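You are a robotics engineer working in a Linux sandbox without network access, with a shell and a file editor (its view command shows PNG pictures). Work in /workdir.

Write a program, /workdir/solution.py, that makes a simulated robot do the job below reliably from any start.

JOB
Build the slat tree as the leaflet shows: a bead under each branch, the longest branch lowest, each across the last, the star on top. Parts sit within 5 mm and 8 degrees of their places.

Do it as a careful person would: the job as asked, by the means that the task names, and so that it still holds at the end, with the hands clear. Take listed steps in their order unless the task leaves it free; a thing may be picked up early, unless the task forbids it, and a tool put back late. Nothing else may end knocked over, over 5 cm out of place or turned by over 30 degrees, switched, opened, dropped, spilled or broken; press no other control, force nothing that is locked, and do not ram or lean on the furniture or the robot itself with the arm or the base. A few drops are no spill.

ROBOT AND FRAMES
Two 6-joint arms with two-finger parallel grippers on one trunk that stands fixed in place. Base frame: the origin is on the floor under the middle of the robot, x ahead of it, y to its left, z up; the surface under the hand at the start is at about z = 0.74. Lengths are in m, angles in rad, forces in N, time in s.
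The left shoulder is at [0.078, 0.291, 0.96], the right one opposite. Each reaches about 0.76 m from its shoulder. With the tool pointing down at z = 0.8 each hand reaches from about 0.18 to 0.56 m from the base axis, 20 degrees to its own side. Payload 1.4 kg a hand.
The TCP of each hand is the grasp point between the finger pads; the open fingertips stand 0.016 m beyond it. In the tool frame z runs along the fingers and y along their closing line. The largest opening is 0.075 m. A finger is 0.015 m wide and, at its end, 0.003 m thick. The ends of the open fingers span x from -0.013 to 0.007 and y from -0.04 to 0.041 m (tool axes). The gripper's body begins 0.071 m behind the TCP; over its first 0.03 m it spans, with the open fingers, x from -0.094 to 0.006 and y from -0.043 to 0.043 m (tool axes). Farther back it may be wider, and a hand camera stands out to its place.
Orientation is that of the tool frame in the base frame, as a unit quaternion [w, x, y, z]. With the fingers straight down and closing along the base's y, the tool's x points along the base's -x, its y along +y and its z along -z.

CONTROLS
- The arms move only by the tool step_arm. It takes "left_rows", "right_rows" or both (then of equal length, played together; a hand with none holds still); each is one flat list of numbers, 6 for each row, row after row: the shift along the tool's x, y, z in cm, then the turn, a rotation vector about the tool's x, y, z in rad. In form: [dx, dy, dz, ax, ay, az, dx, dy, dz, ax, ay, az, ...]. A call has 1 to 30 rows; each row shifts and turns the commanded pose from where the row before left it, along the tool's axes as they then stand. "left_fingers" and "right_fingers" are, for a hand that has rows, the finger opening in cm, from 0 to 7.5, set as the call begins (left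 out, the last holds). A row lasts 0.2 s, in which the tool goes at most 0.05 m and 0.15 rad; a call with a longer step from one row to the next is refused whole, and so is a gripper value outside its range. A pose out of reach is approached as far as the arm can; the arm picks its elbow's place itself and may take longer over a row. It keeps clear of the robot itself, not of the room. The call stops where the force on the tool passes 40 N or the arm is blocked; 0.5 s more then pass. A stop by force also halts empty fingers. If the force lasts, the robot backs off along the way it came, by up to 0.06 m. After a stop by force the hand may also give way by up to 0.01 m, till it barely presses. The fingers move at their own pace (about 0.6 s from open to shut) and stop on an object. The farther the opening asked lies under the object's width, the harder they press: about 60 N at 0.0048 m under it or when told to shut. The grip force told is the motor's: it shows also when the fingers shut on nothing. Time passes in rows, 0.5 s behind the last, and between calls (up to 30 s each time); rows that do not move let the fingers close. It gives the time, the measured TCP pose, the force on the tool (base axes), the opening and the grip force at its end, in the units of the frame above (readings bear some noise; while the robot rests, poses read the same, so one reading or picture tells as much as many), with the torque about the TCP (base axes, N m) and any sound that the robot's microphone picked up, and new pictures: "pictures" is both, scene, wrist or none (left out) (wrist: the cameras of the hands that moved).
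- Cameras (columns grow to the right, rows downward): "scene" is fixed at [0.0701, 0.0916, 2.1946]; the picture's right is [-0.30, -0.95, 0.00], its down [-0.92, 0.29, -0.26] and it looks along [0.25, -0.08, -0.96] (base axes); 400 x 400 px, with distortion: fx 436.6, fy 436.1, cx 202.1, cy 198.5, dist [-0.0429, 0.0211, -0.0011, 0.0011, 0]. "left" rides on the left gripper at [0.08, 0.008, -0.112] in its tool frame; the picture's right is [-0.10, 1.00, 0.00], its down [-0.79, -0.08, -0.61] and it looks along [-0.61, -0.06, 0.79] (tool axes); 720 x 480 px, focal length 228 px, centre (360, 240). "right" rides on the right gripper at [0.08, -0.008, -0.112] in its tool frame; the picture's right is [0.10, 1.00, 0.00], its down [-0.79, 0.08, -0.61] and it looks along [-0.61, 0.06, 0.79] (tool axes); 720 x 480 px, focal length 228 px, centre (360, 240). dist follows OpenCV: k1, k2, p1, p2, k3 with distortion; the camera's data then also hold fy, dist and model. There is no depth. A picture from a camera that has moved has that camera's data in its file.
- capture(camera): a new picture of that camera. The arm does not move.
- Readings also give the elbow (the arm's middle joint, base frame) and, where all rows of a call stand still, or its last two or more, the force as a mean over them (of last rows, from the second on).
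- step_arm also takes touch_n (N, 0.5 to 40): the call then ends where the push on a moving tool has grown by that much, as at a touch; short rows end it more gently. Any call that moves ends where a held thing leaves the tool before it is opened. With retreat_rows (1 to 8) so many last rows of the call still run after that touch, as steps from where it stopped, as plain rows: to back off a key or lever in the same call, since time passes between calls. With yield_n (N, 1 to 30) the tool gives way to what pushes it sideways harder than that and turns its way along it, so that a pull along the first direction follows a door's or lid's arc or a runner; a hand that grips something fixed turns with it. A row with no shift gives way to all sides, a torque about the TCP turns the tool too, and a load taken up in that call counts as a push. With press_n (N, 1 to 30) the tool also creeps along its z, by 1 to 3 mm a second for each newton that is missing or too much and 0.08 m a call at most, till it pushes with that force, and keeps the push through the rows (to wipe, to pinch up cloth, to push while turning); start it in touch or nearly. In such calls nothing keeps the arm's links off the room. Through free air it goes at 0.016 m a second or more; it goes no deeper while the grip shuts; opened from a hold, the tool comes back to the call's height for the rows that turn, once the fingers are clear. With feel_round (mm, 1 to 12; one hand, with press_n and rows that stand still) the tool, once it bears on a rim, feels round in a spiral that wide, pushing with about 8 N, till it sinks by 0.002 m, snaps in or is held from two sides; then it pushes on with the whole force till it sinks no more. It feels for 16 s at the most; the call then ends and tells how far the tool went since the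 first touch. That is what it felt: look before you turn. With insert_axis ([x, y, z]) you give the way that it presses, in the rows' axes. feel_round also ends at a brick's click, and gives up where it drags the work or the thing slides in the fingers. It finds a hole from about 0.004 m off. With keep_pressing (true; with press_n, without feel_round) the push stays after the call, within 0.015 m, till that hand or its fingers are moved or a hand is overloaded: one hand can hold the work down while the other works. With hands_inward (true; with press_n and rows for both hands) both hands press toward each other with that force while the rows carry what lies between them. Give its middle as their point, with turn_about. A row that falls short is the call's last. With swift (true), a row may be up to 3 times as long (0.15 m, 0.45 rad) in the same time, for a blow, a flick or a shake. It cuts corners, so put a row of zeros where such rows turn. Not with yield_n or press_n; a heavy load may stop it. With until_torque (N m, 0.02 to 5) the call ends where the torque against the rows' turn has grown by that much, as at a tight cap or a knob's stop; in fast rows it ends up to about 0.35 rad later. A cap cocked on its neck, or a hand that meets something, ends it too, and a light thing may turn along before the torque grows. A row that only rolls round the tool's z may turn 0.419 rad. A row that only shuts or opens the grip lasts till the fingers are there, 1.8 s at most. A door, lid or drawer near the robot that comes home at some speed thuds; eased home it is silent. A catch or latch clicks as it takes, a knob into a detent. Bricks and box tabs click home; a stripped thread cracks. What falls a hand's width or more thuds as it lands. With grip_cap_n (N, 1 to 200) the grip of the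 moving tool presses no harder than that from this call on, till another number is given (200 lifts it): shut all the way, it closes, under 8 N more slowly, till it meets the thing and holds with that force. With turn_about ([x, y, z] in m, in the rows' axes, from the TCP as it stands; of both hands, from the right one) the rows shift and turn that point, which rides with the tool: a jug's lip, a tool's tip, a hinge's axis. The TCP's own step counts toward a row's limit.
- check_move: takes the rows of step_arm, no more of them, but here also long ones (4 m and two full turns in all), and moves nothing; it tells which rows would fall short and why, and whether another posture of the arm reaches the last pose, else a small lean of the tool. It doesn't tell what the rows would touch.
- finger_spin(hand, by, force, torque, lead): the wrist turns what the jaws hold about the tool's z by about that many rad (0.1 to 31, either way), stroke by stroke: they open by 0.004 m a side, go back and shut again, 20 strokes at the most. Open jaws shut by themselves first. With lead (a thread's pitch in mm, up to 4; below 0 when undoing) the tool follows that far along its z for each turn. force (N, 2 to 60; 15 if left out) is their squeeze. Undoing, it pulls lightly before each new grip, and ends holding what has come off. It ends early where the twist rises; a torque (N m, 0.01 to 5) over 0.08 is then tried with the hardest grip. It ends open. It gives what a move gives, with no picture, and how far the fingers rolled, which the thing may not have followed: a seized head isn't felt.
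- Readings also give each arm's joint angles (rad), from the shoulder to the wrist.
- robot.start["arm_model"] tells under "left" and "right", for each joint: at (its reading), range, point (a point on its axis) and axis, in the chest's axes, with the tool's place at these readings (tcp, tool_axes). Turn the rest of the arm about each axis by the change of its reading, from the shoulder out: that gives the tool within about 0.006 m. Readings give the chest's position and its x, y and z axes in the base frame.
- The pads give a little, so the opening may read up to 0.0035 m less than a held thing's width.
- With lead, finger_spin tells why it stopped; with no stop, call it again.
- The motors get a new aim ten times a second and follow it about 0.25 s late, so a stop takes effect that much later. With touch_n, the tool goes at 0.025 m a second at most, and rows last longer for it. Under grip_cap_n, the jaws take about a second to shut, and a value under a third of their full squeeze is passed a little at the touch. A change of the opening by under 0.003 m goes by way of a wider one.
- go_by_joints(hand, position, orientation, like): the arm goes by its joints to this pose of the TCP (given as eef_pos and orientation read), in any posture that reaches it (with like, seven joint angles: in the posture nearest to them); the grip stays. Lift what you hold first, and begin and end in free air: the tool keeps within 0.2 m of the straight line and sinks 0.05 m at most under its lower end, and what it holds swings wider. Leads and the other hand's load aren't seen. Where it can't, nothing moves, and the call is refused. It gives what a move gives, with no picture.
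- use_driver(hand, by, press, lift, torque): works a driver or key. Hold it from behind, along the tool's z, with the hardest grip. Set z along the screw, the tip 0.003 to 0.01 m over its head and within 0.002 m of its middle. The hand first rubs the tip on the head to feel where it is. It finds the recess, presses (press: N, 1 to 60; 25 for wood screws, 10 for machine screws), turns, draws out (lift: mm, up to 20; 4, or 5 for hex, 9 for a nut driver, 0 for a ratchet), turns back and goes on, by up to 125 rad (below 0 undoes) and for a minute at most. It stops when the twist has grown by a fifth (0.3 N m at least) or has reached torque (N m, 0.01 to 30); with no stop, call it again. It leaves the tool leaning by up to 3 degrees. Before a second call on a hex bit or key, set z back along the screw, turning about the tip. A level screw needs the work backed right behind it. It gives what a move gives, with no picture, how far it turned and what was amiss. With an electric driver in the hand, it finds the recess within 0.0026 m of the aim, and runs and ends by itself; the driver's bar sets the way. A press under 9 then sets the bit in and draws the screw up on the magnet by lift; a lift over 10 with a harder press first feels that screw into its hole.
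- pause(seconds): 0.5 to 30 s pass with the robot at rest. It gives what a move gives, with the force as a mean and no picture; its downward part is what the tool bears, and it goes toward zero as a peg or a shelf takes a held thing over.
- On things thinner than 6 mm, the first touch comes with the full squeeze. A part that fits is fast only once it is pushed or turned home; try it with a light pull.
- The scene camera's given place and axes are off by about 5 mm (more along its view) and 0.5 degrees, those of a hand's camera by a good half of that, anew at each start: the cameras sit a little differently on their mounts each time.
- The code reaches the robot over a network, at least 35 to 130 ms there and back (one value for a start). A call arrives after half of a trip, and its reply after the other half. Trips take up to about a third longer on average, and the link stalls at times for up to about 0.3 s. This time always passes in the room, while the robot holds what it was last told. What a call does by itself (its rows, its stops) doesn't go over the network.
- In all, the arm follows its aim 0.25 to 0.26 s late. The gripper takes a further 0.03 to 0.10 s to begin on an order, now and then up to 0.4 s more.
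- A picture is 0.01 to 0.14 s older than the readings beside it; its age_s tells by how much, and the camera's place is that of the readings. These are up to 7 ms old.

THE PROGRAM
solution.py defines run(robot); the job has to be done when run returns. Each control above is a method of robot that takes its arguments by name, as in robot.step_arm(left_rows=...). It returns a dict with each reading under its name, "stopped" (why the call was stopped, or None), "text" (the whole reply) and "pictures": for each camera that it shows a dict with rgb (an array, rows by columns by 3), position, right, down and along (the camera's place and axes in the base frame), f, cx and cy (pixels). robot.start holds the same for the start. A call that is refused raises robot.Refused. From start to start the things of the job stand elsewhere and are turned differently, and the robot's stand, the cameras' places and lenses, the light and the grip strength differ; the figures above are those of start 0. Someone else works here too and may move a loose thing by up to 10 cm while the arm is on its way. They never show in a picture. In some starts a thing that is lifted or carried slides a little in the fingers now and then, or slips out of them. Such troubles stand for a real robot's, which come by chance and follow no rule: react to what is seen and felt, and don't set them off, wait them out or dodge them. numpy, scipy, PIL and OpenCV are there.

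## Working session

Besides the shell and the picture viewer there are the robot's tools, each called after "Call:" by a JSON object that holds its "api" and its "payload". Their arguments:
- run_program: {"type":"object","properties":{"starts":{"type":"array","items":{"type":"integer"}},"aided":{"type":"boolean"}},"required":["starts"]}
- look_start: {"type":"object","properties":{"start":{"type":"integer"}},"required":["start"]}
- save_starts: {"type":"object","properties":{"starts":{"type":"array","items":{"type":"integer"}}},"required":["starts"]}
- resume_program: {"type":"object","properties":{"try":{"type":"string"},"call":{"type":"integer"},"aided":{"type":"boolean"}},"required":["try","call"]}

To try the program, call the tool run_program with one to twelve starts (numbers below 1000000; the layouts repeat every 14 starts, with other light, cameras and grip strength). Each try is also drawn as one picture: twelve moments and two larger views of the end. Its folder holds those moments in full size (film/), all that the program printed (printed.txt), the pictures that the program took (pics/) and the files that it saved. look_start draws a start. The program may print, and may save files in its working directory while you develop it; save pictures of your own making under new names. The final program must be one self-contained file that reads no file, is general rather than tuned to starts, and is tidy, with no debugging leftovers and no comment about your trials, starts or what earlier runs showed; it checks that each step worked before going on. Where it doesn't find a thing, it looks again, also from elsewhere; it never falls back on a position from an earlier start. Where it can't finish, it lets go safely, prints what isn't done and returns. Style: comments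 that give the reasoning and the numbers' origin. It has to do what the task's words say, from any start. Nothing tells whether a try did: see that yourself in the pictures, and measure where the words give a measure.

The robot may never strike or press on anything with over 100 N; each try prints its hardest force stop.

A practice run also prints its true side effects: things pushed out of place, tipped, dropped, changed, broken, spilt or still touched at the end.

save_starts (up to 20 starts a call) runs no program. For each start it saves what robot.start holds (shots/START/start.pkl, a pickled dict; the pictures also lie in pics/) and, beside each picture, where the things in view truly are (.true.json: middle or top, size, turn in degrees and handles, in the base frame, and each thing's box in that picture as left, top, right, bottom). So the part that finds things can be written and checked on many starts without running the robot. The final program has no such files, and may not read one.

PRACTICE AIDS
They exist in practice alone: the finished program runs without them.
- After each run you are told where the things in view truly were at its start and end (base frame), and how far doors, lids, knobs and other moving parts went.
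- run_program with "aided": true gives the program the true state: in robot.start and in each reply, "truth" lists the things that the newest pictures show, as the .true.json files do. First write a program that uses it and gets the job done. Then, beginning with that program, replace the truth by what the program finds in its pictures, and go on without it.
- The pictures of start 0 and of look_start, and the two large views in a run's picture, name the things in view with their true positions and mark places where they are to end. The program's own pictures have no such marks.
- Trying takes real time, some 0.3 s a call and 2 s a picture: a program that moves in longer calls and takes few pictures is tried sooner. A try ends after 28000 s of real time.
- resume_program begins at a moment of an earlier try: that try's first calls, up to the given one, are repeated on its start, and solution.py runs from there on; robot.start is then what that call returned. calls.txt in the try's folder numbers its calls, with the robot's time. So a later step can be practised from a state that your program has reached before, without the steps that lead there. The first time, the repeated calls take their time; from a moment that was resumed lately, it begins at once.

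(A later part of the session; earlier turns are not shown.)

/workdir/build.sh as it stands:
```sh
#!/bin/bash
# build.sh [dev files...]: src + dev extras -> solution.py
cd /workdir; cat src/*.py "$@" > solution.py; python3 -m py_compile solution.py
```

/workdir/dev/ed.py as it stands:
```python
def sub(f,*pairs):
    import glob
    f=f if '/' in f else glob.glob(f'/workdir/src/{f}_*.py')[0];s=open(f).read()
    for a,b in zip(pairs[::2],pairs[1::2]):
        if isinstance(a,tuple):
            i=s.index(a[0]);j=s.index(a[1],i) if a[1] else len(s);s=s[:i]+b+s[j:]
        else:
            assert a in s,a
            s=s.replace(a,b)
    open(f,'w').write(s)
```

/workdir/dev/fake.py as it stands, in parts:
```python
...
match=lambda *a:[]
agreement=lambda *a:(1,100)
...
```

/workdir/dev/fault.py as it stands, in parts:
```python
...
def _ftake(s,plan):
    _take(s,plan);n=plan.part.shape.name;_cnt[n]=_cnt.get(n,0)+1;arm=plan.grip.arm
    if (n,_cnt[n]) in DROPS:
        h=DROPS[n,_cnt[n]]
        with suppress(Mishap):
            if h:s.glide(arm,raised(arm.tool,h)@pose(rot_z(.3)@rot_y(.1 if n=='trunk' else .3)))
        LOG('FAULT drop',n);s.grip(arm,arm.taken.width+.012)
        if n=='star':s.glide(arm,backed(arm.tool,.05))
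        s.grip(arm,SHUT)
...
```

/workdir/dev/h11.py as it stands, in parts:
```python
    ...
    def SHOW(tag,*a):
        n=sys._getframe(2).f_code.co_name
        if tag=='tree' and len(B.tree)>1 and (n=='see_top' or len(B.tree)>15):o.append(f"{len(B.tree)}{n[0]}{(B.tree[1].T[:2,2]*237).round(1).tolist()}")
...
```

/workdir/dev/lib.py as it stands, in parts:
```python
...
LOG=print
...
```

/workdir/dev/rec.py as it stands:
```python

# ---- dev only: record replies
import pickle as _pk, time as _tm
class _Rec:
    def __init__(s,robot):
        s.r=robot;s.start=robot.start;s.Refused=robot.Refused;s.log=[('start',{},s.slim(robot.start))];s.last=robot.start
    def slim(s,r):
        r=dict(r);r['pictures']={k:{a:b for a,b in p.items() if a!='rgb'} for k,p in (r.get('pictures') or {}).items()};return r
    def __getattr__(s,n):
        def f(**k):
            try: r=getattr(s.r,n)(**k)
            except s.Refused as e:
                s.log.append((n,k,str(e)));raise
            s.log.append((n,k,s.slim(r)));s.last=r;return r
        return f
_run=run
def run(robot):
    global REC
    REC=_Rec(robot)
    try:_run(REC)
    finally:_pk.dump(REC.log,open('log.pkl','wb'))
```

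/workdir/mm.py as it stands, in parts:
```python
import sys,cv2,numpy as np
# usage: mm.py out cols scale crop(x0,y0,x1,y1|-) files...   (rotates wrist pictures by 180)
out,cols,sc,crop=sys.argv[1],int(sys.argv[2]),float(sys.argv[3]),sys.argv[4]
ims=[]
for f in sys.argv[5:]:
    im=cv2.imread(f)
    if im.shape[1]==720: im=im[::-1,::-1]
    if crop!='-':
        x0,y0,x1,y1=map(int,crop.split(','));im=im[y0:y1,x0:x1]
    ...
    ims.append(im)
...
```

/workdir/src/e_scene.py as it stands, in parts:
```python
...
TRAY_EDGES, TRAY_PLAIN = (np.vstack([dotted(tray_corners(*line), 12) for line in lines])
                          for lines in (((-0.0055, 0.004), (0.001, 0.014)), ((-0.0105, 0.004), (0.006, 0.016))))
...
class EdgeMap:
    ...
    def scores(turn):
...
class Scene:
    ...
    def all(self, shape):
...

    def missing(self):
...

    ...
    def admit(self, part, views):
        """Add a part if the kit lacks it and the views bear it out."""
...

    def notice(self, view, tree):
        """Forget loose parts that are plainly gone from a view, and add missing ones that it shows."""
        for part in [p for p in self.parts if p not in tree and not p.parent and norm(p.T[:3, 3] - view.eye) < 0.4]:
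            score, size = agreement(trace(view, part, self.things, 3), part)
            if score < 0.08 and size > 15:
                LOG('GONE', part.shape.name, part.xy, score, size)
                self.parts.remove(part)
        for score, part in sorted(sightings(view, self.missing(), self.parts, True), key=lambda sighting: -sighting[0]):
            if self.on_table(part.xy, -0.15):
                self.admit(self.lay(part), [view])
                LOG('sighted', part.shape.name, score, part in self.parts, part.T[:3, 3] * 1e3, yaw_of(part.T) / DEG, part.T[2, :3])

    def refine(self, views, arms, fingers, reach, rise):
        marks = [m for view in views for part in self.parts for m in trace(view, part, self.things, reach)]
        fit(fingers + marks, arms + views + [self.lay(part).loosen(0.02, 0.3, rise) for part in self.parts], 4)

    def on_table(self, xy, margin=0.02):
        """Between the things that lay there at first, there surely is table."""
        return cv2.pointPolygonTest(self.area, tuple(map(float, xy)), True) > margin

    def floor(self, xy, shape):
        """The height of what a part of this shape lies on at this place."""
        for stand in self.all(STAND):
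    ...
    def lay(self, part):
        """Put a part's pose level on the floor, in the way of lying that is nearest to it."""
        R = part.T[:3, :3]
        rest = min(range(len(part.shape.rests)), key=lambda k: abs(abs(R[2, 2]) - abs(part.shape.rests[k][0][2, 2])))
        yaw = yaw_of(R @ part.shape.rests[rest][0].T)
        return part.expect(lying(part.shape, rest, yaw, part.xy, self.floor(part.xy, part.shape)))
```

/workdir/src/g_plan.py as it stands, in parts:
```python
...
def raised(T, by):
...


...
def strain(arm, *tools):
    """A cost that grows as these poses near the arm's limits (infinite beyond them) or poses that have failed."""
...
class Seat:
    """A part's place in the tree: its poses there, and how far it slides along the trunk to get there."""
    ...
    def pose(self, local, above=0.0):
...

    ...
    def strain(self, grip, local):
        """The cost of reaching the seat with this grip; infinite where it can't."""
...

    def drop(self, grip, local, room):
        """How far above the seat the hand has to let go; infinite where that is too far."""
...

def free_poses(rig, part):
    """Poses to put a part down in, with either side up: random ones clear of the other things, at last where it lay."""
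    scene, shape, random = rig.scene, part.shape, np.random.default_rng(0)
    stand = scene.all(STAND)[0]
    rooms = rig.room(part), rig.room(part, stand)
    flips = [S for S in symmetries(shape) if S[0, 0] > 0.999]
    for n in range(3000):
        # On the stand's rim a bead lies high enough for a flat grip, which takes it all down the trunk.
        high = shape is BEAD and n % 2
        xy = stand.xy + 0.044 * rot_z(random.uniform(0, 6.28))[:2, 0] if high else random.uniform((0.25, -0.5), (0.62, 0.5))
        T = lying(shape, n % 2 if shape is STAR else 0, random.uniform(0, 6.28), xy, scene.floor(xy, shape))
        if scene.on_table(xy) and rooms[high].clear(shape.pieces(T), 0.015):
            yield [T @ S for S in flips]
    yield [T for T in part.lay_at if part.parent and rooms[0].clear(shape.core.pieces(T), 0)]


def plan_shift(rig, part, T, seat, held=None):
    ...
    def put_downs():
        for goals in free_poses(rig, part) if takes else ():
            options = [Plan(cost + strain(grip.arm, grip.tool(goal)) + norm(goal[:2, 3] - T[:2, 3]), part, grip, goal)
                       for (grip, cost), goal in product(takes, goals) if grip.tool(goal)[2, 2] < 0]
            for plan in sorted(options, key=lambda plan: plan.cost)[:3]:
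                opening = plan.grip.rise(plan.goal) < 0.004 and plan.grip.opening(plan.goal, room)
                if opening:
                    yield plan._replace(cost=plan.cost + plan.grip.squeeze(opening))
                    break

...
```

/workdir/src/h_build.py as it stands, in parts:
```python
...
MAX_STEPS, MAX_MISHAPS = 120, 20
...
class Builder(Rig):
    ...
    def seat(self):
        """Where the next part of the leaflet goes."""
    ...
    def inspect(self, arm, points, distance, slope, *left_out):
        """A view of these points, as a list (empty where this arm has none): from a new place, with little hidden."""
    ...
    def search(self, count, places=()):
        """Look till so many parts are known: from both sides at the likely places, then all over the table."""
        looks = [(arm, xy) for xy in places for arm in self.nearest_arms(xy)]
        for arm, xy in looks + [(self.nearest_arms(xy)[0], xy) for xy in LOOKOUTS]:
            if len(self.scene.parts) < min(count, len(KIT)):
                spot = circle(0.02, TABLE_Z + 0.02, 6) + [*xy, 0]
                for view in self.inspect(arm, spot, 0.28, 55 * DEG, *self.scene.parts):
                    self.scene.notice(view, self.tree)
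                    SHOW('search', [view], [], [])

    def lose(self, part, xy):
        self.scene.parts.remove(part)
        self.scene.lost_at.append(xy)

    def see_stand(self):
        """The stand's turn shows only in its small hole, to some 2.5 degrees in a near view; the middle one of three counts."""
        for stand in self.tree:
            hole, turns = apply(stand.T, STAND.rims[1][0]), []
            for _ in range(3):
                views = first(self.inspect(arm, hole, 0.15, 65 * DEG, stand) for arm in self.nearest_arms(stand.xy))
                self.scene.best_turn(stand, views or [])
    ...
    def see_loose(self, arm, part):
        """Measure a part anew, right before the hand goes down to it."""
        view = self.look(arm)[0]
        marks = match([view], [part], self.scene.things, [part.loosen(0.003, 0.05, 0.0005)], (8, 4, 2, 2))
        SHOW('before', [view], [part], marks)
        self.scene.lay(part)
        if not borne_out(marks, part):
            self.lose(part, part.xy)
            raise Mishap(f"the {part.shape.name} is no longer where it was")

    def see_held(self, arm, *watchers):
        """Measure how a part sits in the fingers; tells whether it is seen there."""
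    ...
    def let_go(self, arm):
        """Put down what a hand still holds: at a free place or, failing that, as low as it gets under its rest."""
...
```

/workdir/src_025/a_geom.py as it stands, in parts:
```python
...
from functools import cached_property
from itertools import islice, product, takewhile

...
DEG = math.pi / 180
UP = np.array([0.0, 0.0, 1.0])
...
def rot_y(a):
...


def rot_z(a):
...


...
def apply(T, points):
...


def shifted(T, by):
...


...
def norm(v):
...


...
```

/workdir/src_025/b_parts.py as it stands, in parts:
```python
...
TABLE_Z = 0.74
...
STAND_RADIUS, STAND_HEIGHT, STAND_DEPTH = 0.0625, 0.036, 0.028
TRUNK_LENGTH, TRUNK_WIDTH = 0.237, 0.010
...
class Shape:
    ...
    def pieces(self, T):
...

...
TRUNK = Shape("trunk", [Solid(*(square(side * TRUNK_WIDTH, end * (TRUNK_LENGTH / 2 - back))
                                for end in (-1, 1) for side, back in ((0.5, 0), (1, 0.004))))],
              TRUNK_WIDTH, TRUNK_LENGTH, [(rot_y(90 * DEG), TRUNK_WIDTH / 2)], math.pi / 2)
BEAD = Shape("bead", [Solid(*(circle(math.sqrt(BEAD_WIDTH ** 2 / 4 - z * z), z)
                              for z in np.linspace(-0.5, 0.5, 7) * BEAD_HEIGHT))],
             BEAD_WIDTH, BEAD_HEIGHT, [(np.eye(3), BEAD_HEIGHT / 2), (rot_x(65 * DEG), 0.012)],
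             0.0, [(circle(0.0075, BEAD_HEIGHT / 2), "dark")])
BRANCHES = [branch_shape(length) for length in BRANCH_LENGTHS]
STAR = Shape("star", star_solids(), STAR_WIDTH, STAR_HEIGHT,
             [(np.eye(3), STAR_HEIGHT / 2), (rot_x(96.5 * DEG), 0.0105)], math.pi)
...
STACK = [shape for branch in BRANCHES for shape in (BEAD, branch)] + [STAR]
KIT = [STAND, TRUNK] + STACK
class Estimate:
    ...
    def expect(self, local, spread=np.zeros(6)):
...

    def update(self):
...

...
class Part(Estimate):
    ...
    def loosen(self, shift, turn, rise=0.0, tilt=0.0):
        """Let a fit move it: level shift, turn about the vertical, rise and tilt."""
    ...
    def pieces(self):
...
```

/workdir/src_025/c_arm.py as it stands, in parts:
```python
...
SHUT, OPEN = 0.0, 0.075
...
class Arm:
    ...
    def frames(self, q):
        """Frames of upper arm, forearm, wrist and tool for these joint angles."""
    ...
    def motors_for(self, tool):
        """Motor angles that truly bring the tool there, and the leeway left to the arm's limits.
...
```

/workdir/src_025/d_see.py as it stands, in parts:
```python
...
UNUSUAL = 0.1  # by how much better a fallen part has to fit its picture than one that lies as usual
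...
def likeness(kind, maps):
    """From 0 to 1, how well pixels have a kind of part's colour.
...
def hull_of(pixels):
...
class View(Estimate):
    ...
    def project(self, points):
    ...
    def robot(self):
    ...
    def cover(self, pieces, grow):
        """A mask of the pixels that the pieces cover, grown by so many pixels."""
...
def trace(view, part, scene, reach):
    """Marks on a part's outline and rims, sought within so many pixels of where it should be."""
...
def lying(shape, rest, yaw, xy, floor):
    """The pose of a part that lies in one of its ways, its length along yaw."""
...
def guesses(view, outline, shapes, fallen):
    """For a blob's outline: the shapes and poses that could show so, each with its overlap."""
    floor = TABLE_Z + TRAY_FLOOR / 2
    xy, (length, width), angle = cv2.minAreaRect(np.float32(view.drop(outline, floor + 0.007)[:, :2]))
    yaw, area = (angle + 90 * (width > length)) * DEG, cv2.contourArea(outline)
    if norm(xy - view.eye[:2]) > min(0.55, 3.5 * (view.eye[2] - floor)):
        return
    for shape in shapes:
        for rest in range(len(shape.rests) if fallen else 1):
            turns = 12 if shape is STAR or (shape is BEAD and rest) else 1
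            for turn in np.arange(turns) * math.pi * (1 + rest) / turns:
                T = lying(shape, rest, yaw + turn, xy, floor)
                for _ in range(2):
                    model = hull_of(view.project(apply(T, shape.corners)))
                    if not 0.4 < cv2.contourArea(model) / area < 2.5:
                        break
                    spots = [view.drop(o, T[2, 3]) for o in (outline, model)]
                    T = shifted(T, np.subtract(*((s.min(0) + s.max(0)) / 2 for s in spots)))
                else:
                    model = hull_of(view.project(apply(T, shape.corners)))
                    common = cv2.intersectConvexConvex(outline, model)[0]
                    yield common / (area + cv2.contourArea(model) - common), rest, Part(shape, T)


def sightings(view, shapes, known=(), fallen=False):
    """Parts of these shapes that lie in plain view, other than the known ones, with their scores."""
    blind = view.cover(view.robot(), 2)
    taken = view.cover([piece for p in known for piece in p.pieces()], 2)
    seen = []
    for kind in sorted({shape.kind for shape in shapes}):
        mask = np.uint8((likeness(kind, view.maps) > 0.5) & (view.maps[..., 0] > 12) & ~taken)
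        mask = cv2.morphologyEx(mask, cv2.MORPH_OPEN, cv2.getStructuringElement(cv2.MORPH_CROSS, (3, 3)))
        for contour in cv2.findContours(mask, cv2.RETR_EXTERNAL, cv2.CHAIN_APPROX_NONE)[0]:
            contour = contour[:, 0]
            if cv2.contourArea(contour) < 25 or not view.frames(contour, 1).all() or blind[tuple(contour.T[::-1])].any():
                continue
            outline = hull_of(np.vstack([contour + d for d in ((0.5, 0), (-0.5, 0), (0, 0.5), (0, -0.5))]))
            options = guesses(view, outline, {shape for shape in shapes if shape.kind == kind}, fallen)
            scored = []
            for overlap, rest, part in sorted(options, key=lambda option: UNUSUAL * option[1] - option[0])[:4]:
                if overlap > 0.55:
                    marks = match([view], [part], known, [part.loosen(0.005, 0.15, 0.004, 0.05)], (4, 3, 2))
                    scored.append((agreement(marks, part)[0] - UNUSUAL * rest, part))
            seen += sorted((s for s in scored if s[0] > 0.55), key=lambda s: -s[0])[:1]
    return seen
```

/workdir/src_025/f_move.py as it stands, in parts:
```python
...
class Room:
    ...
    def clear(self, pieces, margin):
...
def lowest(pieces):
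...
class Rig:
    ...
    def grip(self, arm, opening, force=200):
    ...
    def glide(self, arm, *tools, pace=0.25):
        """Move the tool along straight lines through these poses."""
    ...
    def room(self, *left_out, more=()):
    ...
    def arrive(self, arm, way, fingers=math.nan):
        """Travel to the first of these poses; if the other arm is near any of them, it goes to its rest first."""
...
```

```bash
cd /workdir; ls runs/026_start40 | head -20; python3 mm.py v1.png 1 1 - runs/026_start40/show_0049_tree.jpg runs/026_start40/show_0053_tree.jpg; cat dev/h9.py; grep -n -E "take|put|clear|push|MISHAP|mount|sighted|GONE" runs/026_start47/log.txt | tail -40
```

```text
calls.txt
film
film.png
log.pkl
log.txt
pics
printed.txt
show_0026_stand.jpg
show_0028_stand.jpg
show_0030_stand.jpg
show_0033_before.jpg
show_0037_held.jpg
show_0041_tree.jpg
show_0043_tree.jpg
show_0045_tree.jpg
show_0047_tree.jpg
show_0049_tree.jpg
show_0051_tree.jpg
show_0053_tree.jpg
show_0055_held.jpg
from lib import *
L=load('/workdir/runs/'+sys.argv[1]);ims=[]
for i in map(int,sys.argv[2:]):
    for c,p in L[i][2]['pictures'].items():
        im=cv2.imread(p['file'])[::-1,::-1].copy();cv2.putText(im,f'{i} {c}',(5,20),0,.7,(0,255,255),2);ims.append(im)
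if len(ims)%2:ims.append(0*ims[0])
cv2.imwrite('/workdir/v1.png',np.vstack([np.hstack(ims[k:k+2]) for k in range(0,len(ims),2)]))
4:[30 21s] take trunk right 28.0 1.1264
12:[40 22s] put trunk 0.7333
17:[47 22s] take trunk left -40.0 0.3813
23:[57 23s] mount trunk 0.1784
38:[75 28s] take bead left 52.0 2.2161
44:[84 32s] put bead 1.588
48:[90 34s] take bead left 58.0 1.145
54:[98 35s] mount bead 0.3382
75:[123 36s] take 180 mm branch left 42.0 0.9241
81:[132 37s] mount 180 mm branch 0.1707
102:[155 38s] take bead right 47.0 0.6662
110:[164 39s] mount bead 0.3381
129:[187 42s] push 158 mm branch left
135:[198 42s] sighted 158 mm branch 0.939 True [710.23 352.17 747.13] 130.5064 [0. 0. 1.]
137:[198 49s] clear bead
145:[207 49s] put bead 0.8067
152:[219 50s] sighted 158 mm branch 0.9539 True [709.8  352.89 746.67] 130.3576 [0. 0. 1.]
154:[219 57s] MISHAP no hand gets at the 158 mm branch
155:[221 57s] sighted 158 mm branch 0.9693 True [710.58 352.2  746.95] 130.2966 [0. 0. 1.]
157:[221 62s] push 158 mm branch left
164:[233 62s] sighted 158 mm branch 0.958 True [718.71 360.68 746.85] 145.8239 [0. 0. 1.]
166:[233 62s] take 158 mm branch left 47.0 1.3343
174:[242 62s] mount 158 mm branch 0.2384
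197:[268 65s] take bead right 47.0 0.6197
204:[276 65s] mount bead 0.2551
223:[299 66s] take 136 mm branch left 42.0 0.9559
230:[307 66s] mount 136 mm branch 0.1586
253:[333 69s] take bead right 47.0 0.5242
259:[340 69s] mount bead 0.1628
278:[363 72s] push 114 mm branch left
285:[375 72s] sighted 114 mm branch 0.9188 True [581.97 354.49 750.51] 101.3785 [0. 0. 1.]
287:[375 73s] take 114 mm branch left 36.0 2.1675
295:[384 73s] put 114 mm branch 0.9596
300:[390 74s] take 114 mm branch left 47.0 0.8267
307:[398 74s] mount 114 mm branch 0.2225
```

View /workdir/v1.png

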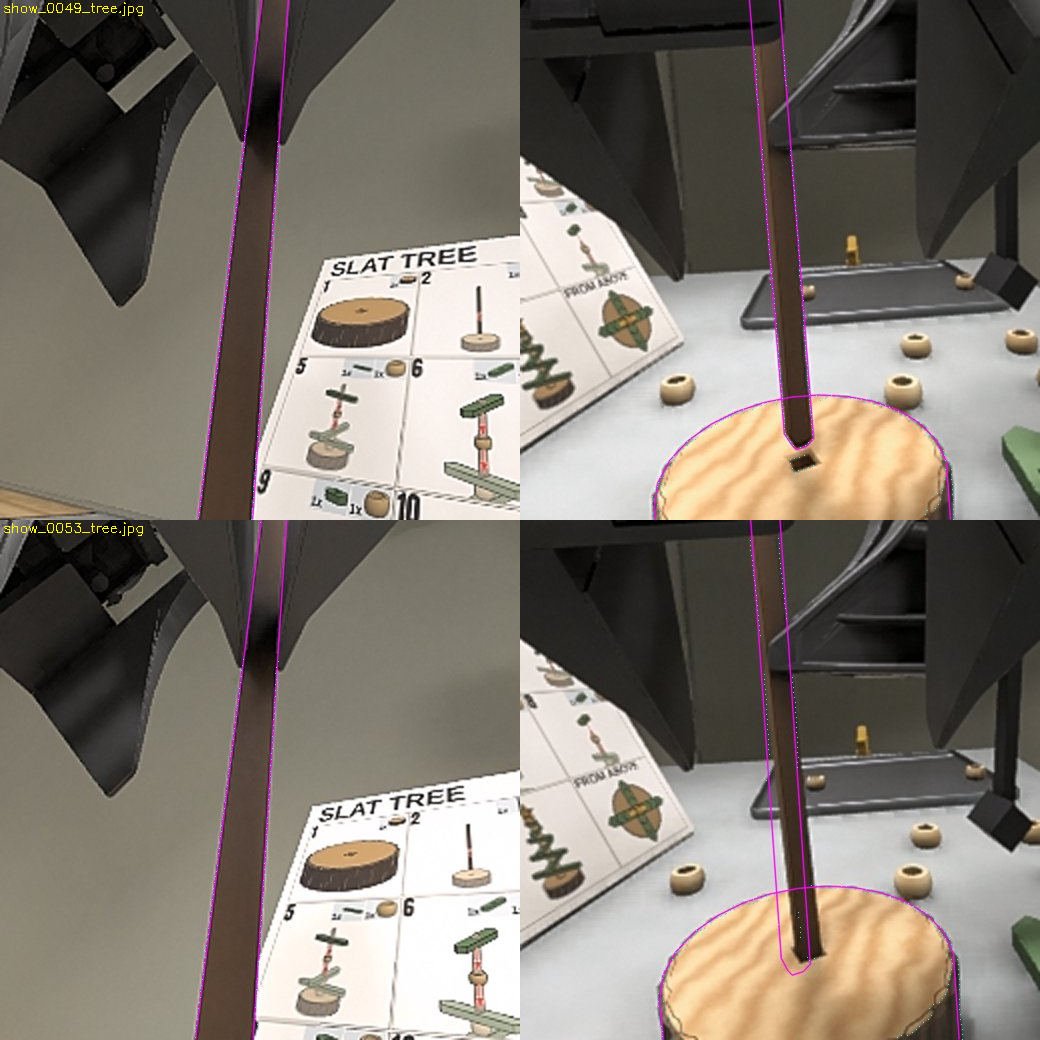

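```bash
cd /workdir; cp -r src src_026; cat > dev/e12.py <<'EOF'
from ed import sub
sub('a','from itertools import islice,','from itertools import combinations, islice,')
sub('g','def free_poses(rig, part):','def free_poses(rig, part, due):',
 'high = shape is BEAD and n % 2','high = due and shape is BEAD and n % 2',
 'free_poses(rig, part) if takes','free_poses(rig, part, bool(seat)) if takes')
sub('d',('def sightings(view',None),'''def blobs(view, kind, taken, blind):
    """Outlines of whole patches of a part's colour. Two that only known parts divide also count as one."""
    mask = np.uint8((likeness(kind, view.maps) > 0.5) & (view.maps[..., 0] > 12) & ~taken)
    mask = cv2.morphologyEx(mask, cv2.MORPH_OPEN, cv2.getStructuringElement(cv2.MORPH_CROSS, (3, 3)))
    groups = cv2.connectedComponents(mask | taken)[1].T
    bits = [c[:, 0] for c in cv2.findContours(mask, cv2.RETR_EXTERNAL, cv2.CHAIN_APPROX_NONE)[0] if cv2.contourArea(c) >= 25]
    for pixels in bits + [np.vstack([a, b]) for a, b in combinations(bits, 2) if groups[tuple(a[0])] == groups[tuple(b[0])]]:
        if view.frames(pixels, 1).all() and not blind[tuple(pixels.T[::-1])].any():
            yield hull_of(np.vstack([pixels + d for d in ((0.5, 0), (-0.5, 0), (0, 0.5), (0, -0.5))]))


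def sightings(view, shapes, known=(), fallen=False):
    """Parts of these shapes that lie in plain view, other than the known ones, with their scores."""
    taken, blind = (view.cover(pieces, 2) for pieces in ([piece for p in known for piece in p.pieces()], view.robot()))
    seen = []
    for kind in sorted({shape.kind for shape in shapes}):
        for outline in blobs(view, kind, taken, blind):
            options = guesses(view, outline, {shape for shape in shapes if shape.kind == kind}, fallen)
            scored = []
            for overlap, rest, part in sorted(options, key=lambda option: UNUSUAL * option[1] - option[0])[:4 + 2 * fallen]:
                if overlap > 0.55:
                    marks = match([view], [part], known, [part.loosen(0.005, 0.15, 0.004, 0.05)], (4, 3, 2))
                    scored.append((agreement(marks, part)[0] - UNUSUAL * rest, part))
            seen += sorted((s for s in scored if s[0] > 0.55), key=lambda s: -s[0])[:1]
    return seen


''',
'''                    yield common / (area + cv2.contourArea(model) - common), rest, Part(shape, T)
''','''                    # Where a slat lies with one end on a known part, the blob lacks that end.
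                    lacking = fallen * (turns == 1) * max(np.ptp(shape.corners, axis=0).max() - max(length, width), 0)
                    for slide in (0, -lacking / 2, lacking / 2)[:3 if lacking > 0.008 else 1]:
                        part = Part(shape, shifted(T, slide * rot_z(yaw)[:, 0]))
                        yield common / (area + cv2.contourArea(model) - common), rest, part
''')
sub('e',('    def notice(self, view, tree):','    def refine'),'''    def notice(self, view, tree):
        """Forget loose parts that are plainly gone from a view; gives the missing ones that it seems to show."""
        for part in [p for p in self.parts if p not in tree and not p.parent and norm(p.T[:3, 3] - view.eye) < 0.4]:
            score, size = agreement(trace(view, part, self.things, 3), part)
            if score < 0.08 and size > 15:
                LOG('GONE', part.shape.name, part.xy, score, size)
                self.parts.remove(part)
        seen = sorted(sightings(view, self.missing(), self.parts, True), key=lambda sighting: -sighting[0])
        LOG('sighted', [(p.shape.name, round(s, 2), p.T[:3, 3] * 1e3) for s, p in seen])
        return [part for _, part in seen if self.on_table(part.xy, -0.15)]

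    def best_tilt(self, part, views):
        """Fit a part freely, from several heights along the first view's line of sight."""
        results, T = [], part.T
        for rise in (0, 0.007, 0.014):
            part.expect(pose(T[:3, :3], views[0].drop(views[0].project(T[:3, 3]), T[2, 3] + rise)[0]))
            marks = match(views, [part], self.things, views[1:] + [part.loosen(0.005, 0.15, 0.005, 0.15)], (8, 5, 3, 2, 2))
            results.append((agreement(marks, part)[0] - rise, part.T))
        LOG('tilts', [(round(s, 2), T[2, 3]) for s, T in results])
        return self.ground(part.expect(max(results, key=lambda result: result[0])[1]))

''',
'''        return part.expect(lying(part.shape, rest, yaw, part.xy, self.floor(part.xy, part.shape)))
''','''        return part.expect(lying(part.shape, rest, yaw, part.xy, self.floor(part.xy, part.shape)))

    def ground(self, part):
        """Lay a part level, unless it stands 6 mm higher than that: then a rim or a part, 10 mm or more, props it up."""
        T, level = part.T, self.lay(part).T
        top, level_top = (apply(P, part.shape.corners)[:, 2].max() for P in (T, level))
        return part.expect(T if top > level_top + 0.006 else level)
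''')
sub('h','''                    self.scene.notice(view, self.tree)
                    SHOW('search', [view], [], [])
''','''                    SHOW('search', [view], [], [])
                    for part in self.scene.notice(view, self.tree):
                        self.examine(part, [view])

    def examine(self, part, views):
        """Admit a part that was sighted. Whether it lies askew on something shows only from several sides."""
        for slope in (70, 30) if part.shape in self.scene.missing() else ():
            views += self.inspect(views[0].arm, apply(part.T, part.shape.corners), 0.2, slope * DEG, part)
        self.scene.admit(self.scene.best_tilt(part, views), views)
        SHOW('examined', views[::-1], [part], [m for v in views for m in trace(v, part, self.scene.things, 2)])
        LOG('admitted', part.shape.name, part in self.scene.parts, len(views), part.T[:3, 3] * 1e3, part.T[2, :3])
''','''        self.scene.lay(part)
        if not borne_out''','''        self.scene.ground(part)
        if not borne_out''')
EOF
cd dev; python3 e12.py; cat rp.py lib.py h11.py; cat fake.py | head -60
```

```text
"""Replay: run the current source against a recorded run's replies (no robot); stops where the calls differ."""
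from lib import *
import lib
class Stop(BaseException):pass
class Replay:
    class Refused(Exception):pass
    def __init__(s,d,upto):
        s.L=load(d);s.i=0;s.upto=upto;s.start=s.get(0)
    def get(s,i):
        r=s.L[i][2]
        if isinstance(r,str):raise s.Refused(r)
        s.last=dict(r,pictures={c:pic(p) for c,p in r['pictures'].items()});return s.last
    def __getattr__(s,n):
        def f(**k):
            s.i+=1
            if s.i>s.upto or s.i>=len(s.L):raise Stop
            n0,k0,_=s.L[s.i]
            if n0!=n or set(k)!=set(k0) or any(np.shape(k[a])!=np.shape(k0[a]) or (not isinstance(k[a],str) and not np.allclose(k[a],k0[a],atol=.05)) for a in k):print('DIFFERS at',s.i);raise Stop
            return s.get(s.i)
        return f
def replay(d,upto,log=False):
    R=Replay('/workdir/runs/'+d,upto);B=Builder(R);lib.SHOW=lambda *a:0;lib.LOG=(lambda *a:print(R.i,*a)) if log else lambda *a:0
    try:B.build()
    except Stop:pass
    return B
if __name__=='__main__':
    B=replay(sys.argv[1],int(sys.argv[2]))
    for a in B.arms:print(a.name,a.errors['zero']/DEG,a.errors['sag']/DEG,a.errors['foot'])
import os;os.environ['OMP_NUM_THREADS']='1'
import glob,pickle,json,sys,time
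LOG=print
for f in sorted(glob.glob('/workdir/src/*.py')): exec(compile(open(f).read(),f,'exec'))
cv2.setNumThreads(1)
np.set_printoptions(precision=3,suppress=True,linewidth=190)
def load(d):
    L=pickle.load(open(d+'/log.pkl','rb'));files={c:iter(sorted(glob.glob(f'{d}/pics/*_{c}.png'),key=lambda f:int(f.split('/')[-1].split('_')[0]))) for c in('left','right','scene')}
    for n,k,r in L:
        if isinstance(r,dict):
            for c,p in r['pictures'].items(): p['file']=next(files[c],None)
    return L
def pic(p): return dict(p,rgb=cv2.imread(p['file'])[...,::-1].copy())
def sdir(s): return glob.glob(f'/workdir/runs/00[56]_start{s}')[0]
def truth(L):
    out={}
    for n,k,r in L:
        for t in r.get('truth',[]): out[(t['name'],tuple(t['centre']))]=t
    return list(out.values())
def survey_views(s):
    L=load(sdir(s));st=L[0][2];arms=[Arm(n,st) for n in('left','right')]
    yield arms,truth(L)
    for n,k,r in L:
        for a in arms:
            for row in np.reshape(k.get(a.name+'_rows',[]),(-1,6)): a.aim=a.aim@pose(rot(row[3:]),row[:3]/100)
            a.now=Posture(a,r,a.now)
            if k:a.now.lag=a.solve(a.aim)[0]-a.now.q
        for a,o in zip(arms,arms[::-1]): yield View(a,pic(r['pictures'][a.name]),o)
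def draw(view,parts,marks=(),sc=2,rgb=None):
    m=view.maps;g=m[...,0];im=np.dstack([g*np.exp(-m[...,2]),g,g*np.exp(m[...,1])]).clip(0,255).astype(np.uint8)
    im=cv2.resize(im,None,fx=sc,fy=sc,interpolation=cv2.INTER_CUBIC)
    for p in parts:
        for so,T in (p.pieces() if hasattr(p,'pieces') else [p]):
            P=apply(T,so.corners)
            if view.ahead(P)[:,2].min()>.01: cv2.polylines(im,[np.int32(((hull_of(view.project(P))+.5)*sc-.5)*8)],True,(255,0,255),1,cv2.LINE_AA,3)
    for k in marks:
        if k.view is view:
            for u in k.pixels: cv2.circle(im,tuple(np.int32((u+.5)*sc)),1,(255,255,0),-1)
    return im[::-1,::-1].copy()
def calibrated(s):
    G=survey_views(s);arms,tr=next(G);c=pickle.load(open(f'/workdir/dev/cal{s}.pkl','rb'))
    for a,x in zip(arms,c['x']):a.x=x;a.update()
    V=list(G)
    for v,x in zip(V,c['vx']):v.x=x;v.update()
    S=Scene();S.parts=[Part(KIT[k],T) for k,T in c['parts']];S.trays=c['trays'];S.boards=c['boards']
    return arms,V,S,tr
from rp import *
import lib
for f in sorted(glob.glob('/workdir/src_025/*.py')): exec(compile(open(f).read(),f,'exec'),lib.__dict__)
for s in map(int,sys.argv[1:]):
    R=Replay(f'/workdir/runs/025_start{s}',9999);B=lib.Builder(R);lib.LOG=lambda *a:0;o=[]
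    def SHOW(tag,*a):
        n=sys._getframe(2).f_code.co_name
        if tag=='tree' and len(B.tree)>1 and (n=='see_top' or len(B.tree)>15):o.append(f"{len(B.tree)}{n[0]}{(B.tree[1].T[:2,2]*237).round(1).tolist()}")
    lib.SHOW=SHOW
    try:B.build()
    except Stop:pass
    print(s,*o,'stand tilt',B.tree[0].T[:2,2]*237)
"""Planning dry run: perfect robot, no pictures."""
from lib import *
class Fake:
    class Refused(Exception):pass
    def __init__(s,st):
        s.start=st;s.arms={n:Arm(n,st) for n in('left','right')};s.w={n:.075 for n in s.arms};s.n=0;s.rows=0;s.hold=None
    def reply(s):
        r={'stopped':None}
        for n,a in s.arms.items():
            x,y,z,w=Rotation.from_matrix(a.aim[:3,:3]).as_quat();T=a.frames(a.solve(a.aim)[0]-FRICTION_LAG*s.rig.arms[n=='right'].heading)[-1];x,y,z,w=Rotation.from_matrix(T[:3,:3]).as_quat()
            r.update({n+'_orientation':[w,x,y,z],n+'_eef_pos':T[:3,3],n+'_gripper_width':s.w[n],n+'_contact_force':[0,0,0]})
        return r
    def step_arm(s,**k):
        s.n+=1
        for n,a in s.arms.items():
            R=np.reshape(k.get(n+'_rows',[]),(-1,6));assert len(R)<=30;s.rows+=len(R)
            for row in R:
                assert norm(row[:3])<=5 and norm(row[3:])<=.15,row;a.aim=a.aim@pose(rot(row[3:]),row[:3]/100)
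            if n+'_fingers' in k:s.w[n]=k[n+'_fingers']/100 or s.hold
        return s.reply()
    def go_by_joints(s,**k):s.arms[k['hand']].aim=s.rig.arms[k['hand']=='right'].aim;return s.reply()
    def capture(s,**k):s.n+=1;return s.reply()
class Dry(Builder):
    def survey(s):
        c=pickle.load(open(f'/workdir/dev/cal{s.layout}.pkl','rb'))
        for a,x in zip(s.arms,c['x']):a.x=x;a.update()
        S=s.scene;S.parts=[Part(KIT[k],T) for k,T in c['parts']];S.trays=c['trays'];S.fixtures+=[Part(TRAY,T) for T in S.trays]+[Part(BOARD,T) for T in c['boards']]+[Part(CHEST,c['chest'])];S.area=c['area']
        if s.layout==2:S.parts.append(S.lay(Part(BEAD,pose(p=[.158,-.482,.75]))))
    def look(s,*arms):
        V=[Estimate().expect(arm.tool) for arm in arms];s.robot.n+=1
        for arm,v in zip(arms,V):
            v.arm=arm
            if arm.held:arm.held.parent=v
        return V
    def take(s,plan):
        s.robot.hold=plan.grip.width;return super().take(plan)
    def push(s,plan):
        p=plan.part;T=p.T;s.robot.hold=0.;super().push(plan);s.scene.parts.append(p)
        tip=apply(plan.grip.tool(T),PAD)
        if norm(tip[:2]-T[:2,3])<.02:p.expect(plan.goal[-1])
        else:
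            h=T[:3,0]*p.shape.length/2;h*=np.sign(h@(tip-T[:3,3]));pv=T[:3,3]-.5*h;p.expect(pose(rot_z(.55*np.sign(np.cross(h,(plan.goal[-1]-T)[:3,3])[2])),pv)@pose(p=-pv)@T)
        s.inspect(s.nearest_arms(p.xy)[0],circle(0.02, TABLE_Z + 0.02, 6) + [*p.xy, 0], 0.28, 55 * DEG, *s.scene.parts) or print('NOVIEW')
match=lambda *a:[]
agreement=lambda *a:(1,100)
SHOW=lambda *a:0
def LOG(*a):
    if a[0] in('put','push','clear','MISHAP','NO WATCH'):print(*a[:2],end='; ',flush=True)
import lib;lib.borne_out=lambda *a:True;lib.match,lib.agreement,lib.SHOW,lib.LOG=match,agreement,SHOW,LOG
if __name__=='__main__':
  for s in map(int,sys.argv[1:]):
    R=Fake(load(sdir(s))[0][2]);B=Dry(R);R.rig=B;B.layout=s;t=time.time();print(s,end=': ')
    lib.MAX_MISHAPS=3;B.search=lambda *a:0;B.build();B.finish();print('TREE',len(B.tree),end=' ')
    print('calls',R.n,'rows',R.rows,f'{time.time()-t:.0f}s')
```

```bash
cd /workdir; cat > dev/drops.py <<'EOF'

# ---- dev only: many awkward drops
MAX_MISHAPS=200;MAX_STEPS=260
_rng=np.random.default_rng()
_deliver,_seat,_step=Builder.deliver,Builder.seat,Builder.step
_Q=[TRUNK]+[[BEAD,BEAD,STAR,*BRANCHES][k] for k in _rng.permutation(10)[:6]]
_S=dict(drops=0,steps=0)
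def _dseat(s):
    sh=_Q[0]
    if sh is TRUNK:return _seat(s)
    k=STACK.index(sh)+6*(sh is BEAD);foot=STAND_DEPTH-TRUNK_LENGTH/2+sum(x.height for x in STACK[:k])
    return Seat(s.tree[1],sh,foot+sh.height/2,TRUNK_LENGTH/2-foot,[0])
def _next():
    _Q.pop(0);_S.update(drops=0,steps=0)
    if not _Q:raise RuntimeError('drops done')
def _ddeliver(s,arm,seat):
    part=arm.held
    if part.shape is not seat.shape:return _deliver(s,arm,seat)
    if _S['drops'] and _S['steps']>=0:
        s.see_held(arm);LOG('RECOVERED',part.shape.name,_S['steps']);_S['steps']=-100
    if _S['drops']>=(1 if part.shape is TRUNK else 2):
        if part.shape is TRUNK:return _deliver(s,arm,seat)
        s.let_go(arm);return _next()
    s.see_held(arm);R=arm.tool[:3,:3];off=(arm.tool@part.local)[:3,3]-arm.tool[:3,3]
    for n in range(300):
        mode=_rng.choice(['rim','part','free'],p=[.4,.45,.15]) if n%30==0 else mode
        others=[p for p in s.scene.parts if p is not part and (p.shape.kind in('branch','bead') or n%5==0)]
        xy={'rim':apply(s.scene.trays[_rng.integers(len(s.scene.trays))],TRAY_EDGES[_rng.integers(len(TRAY_EDGES))])[:2] if s.scene.trays else np.zeros(2),
            'part':others[_rng.integers(len(others))].xy,'free':_rng.uniform((.25,-.4),(.55,.4))}[mode]+_rng.normal(size=2)*.015
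        R2=rot_z(_rng.uniform(-.7,.7))@R@rot_y(_rng.uniform(-.3,.1));off2=R2@R.T@off
        tool=pose(R2,np.r_[xy,TABLE_Z+_rng.uniform(.05,.12)]-off2)
        if .22<xy[0]<.6 and s.scene.on_table(xy,.06) and strain(arm,tool)<1 and s.room().clear(arm.pieces(arm.motors_for(tool)[0]),.012) and lowest(arm.pieces(arm.motors_for(tool)[0]))>TABLE_Z+.02:break
    else:tool=arm.tool
    s.arrive(arm,[tool]);_S.update(drops=_S['drops']+1,steps=0)
    LOG('FAULT drop',part.shape.name,mode,xy*1e3);s.grip(arm,arm.taken.width+.02)
    with suppress(Mishap):s.glide(arm,raised(arm.tool,.04))
    s.grip(arm,SHUT);s.see_held(arm)
def _dstep(s):
    if _Q[0] is TRUNK and len(s.tree)==2:_next()
    _S['steps']+=1
    if _S['steps']>8 and not any(a.held for a in s.arms):
        LOG('GAVE UP',_Q[0].name);print('GAVE UP',_Q[0].name)
        if _Q[0] is TRUNK or len(s.scene.parts)<len(KIT)-1:raise RuntimeError('stuck')
        _next()
    return _step(s)
Builder.deliver,Builder.seat,Builder.step=_ddeliver,_dseat,_dstep
_print=print
def print(*a,**k):
    if k or not str(a[0]).startswith('Trying'):_print(*a,**k)
EOF
./build.sh dev/dbg.py dev/drops.py dev/rec.py
```

```text
(no output)
```

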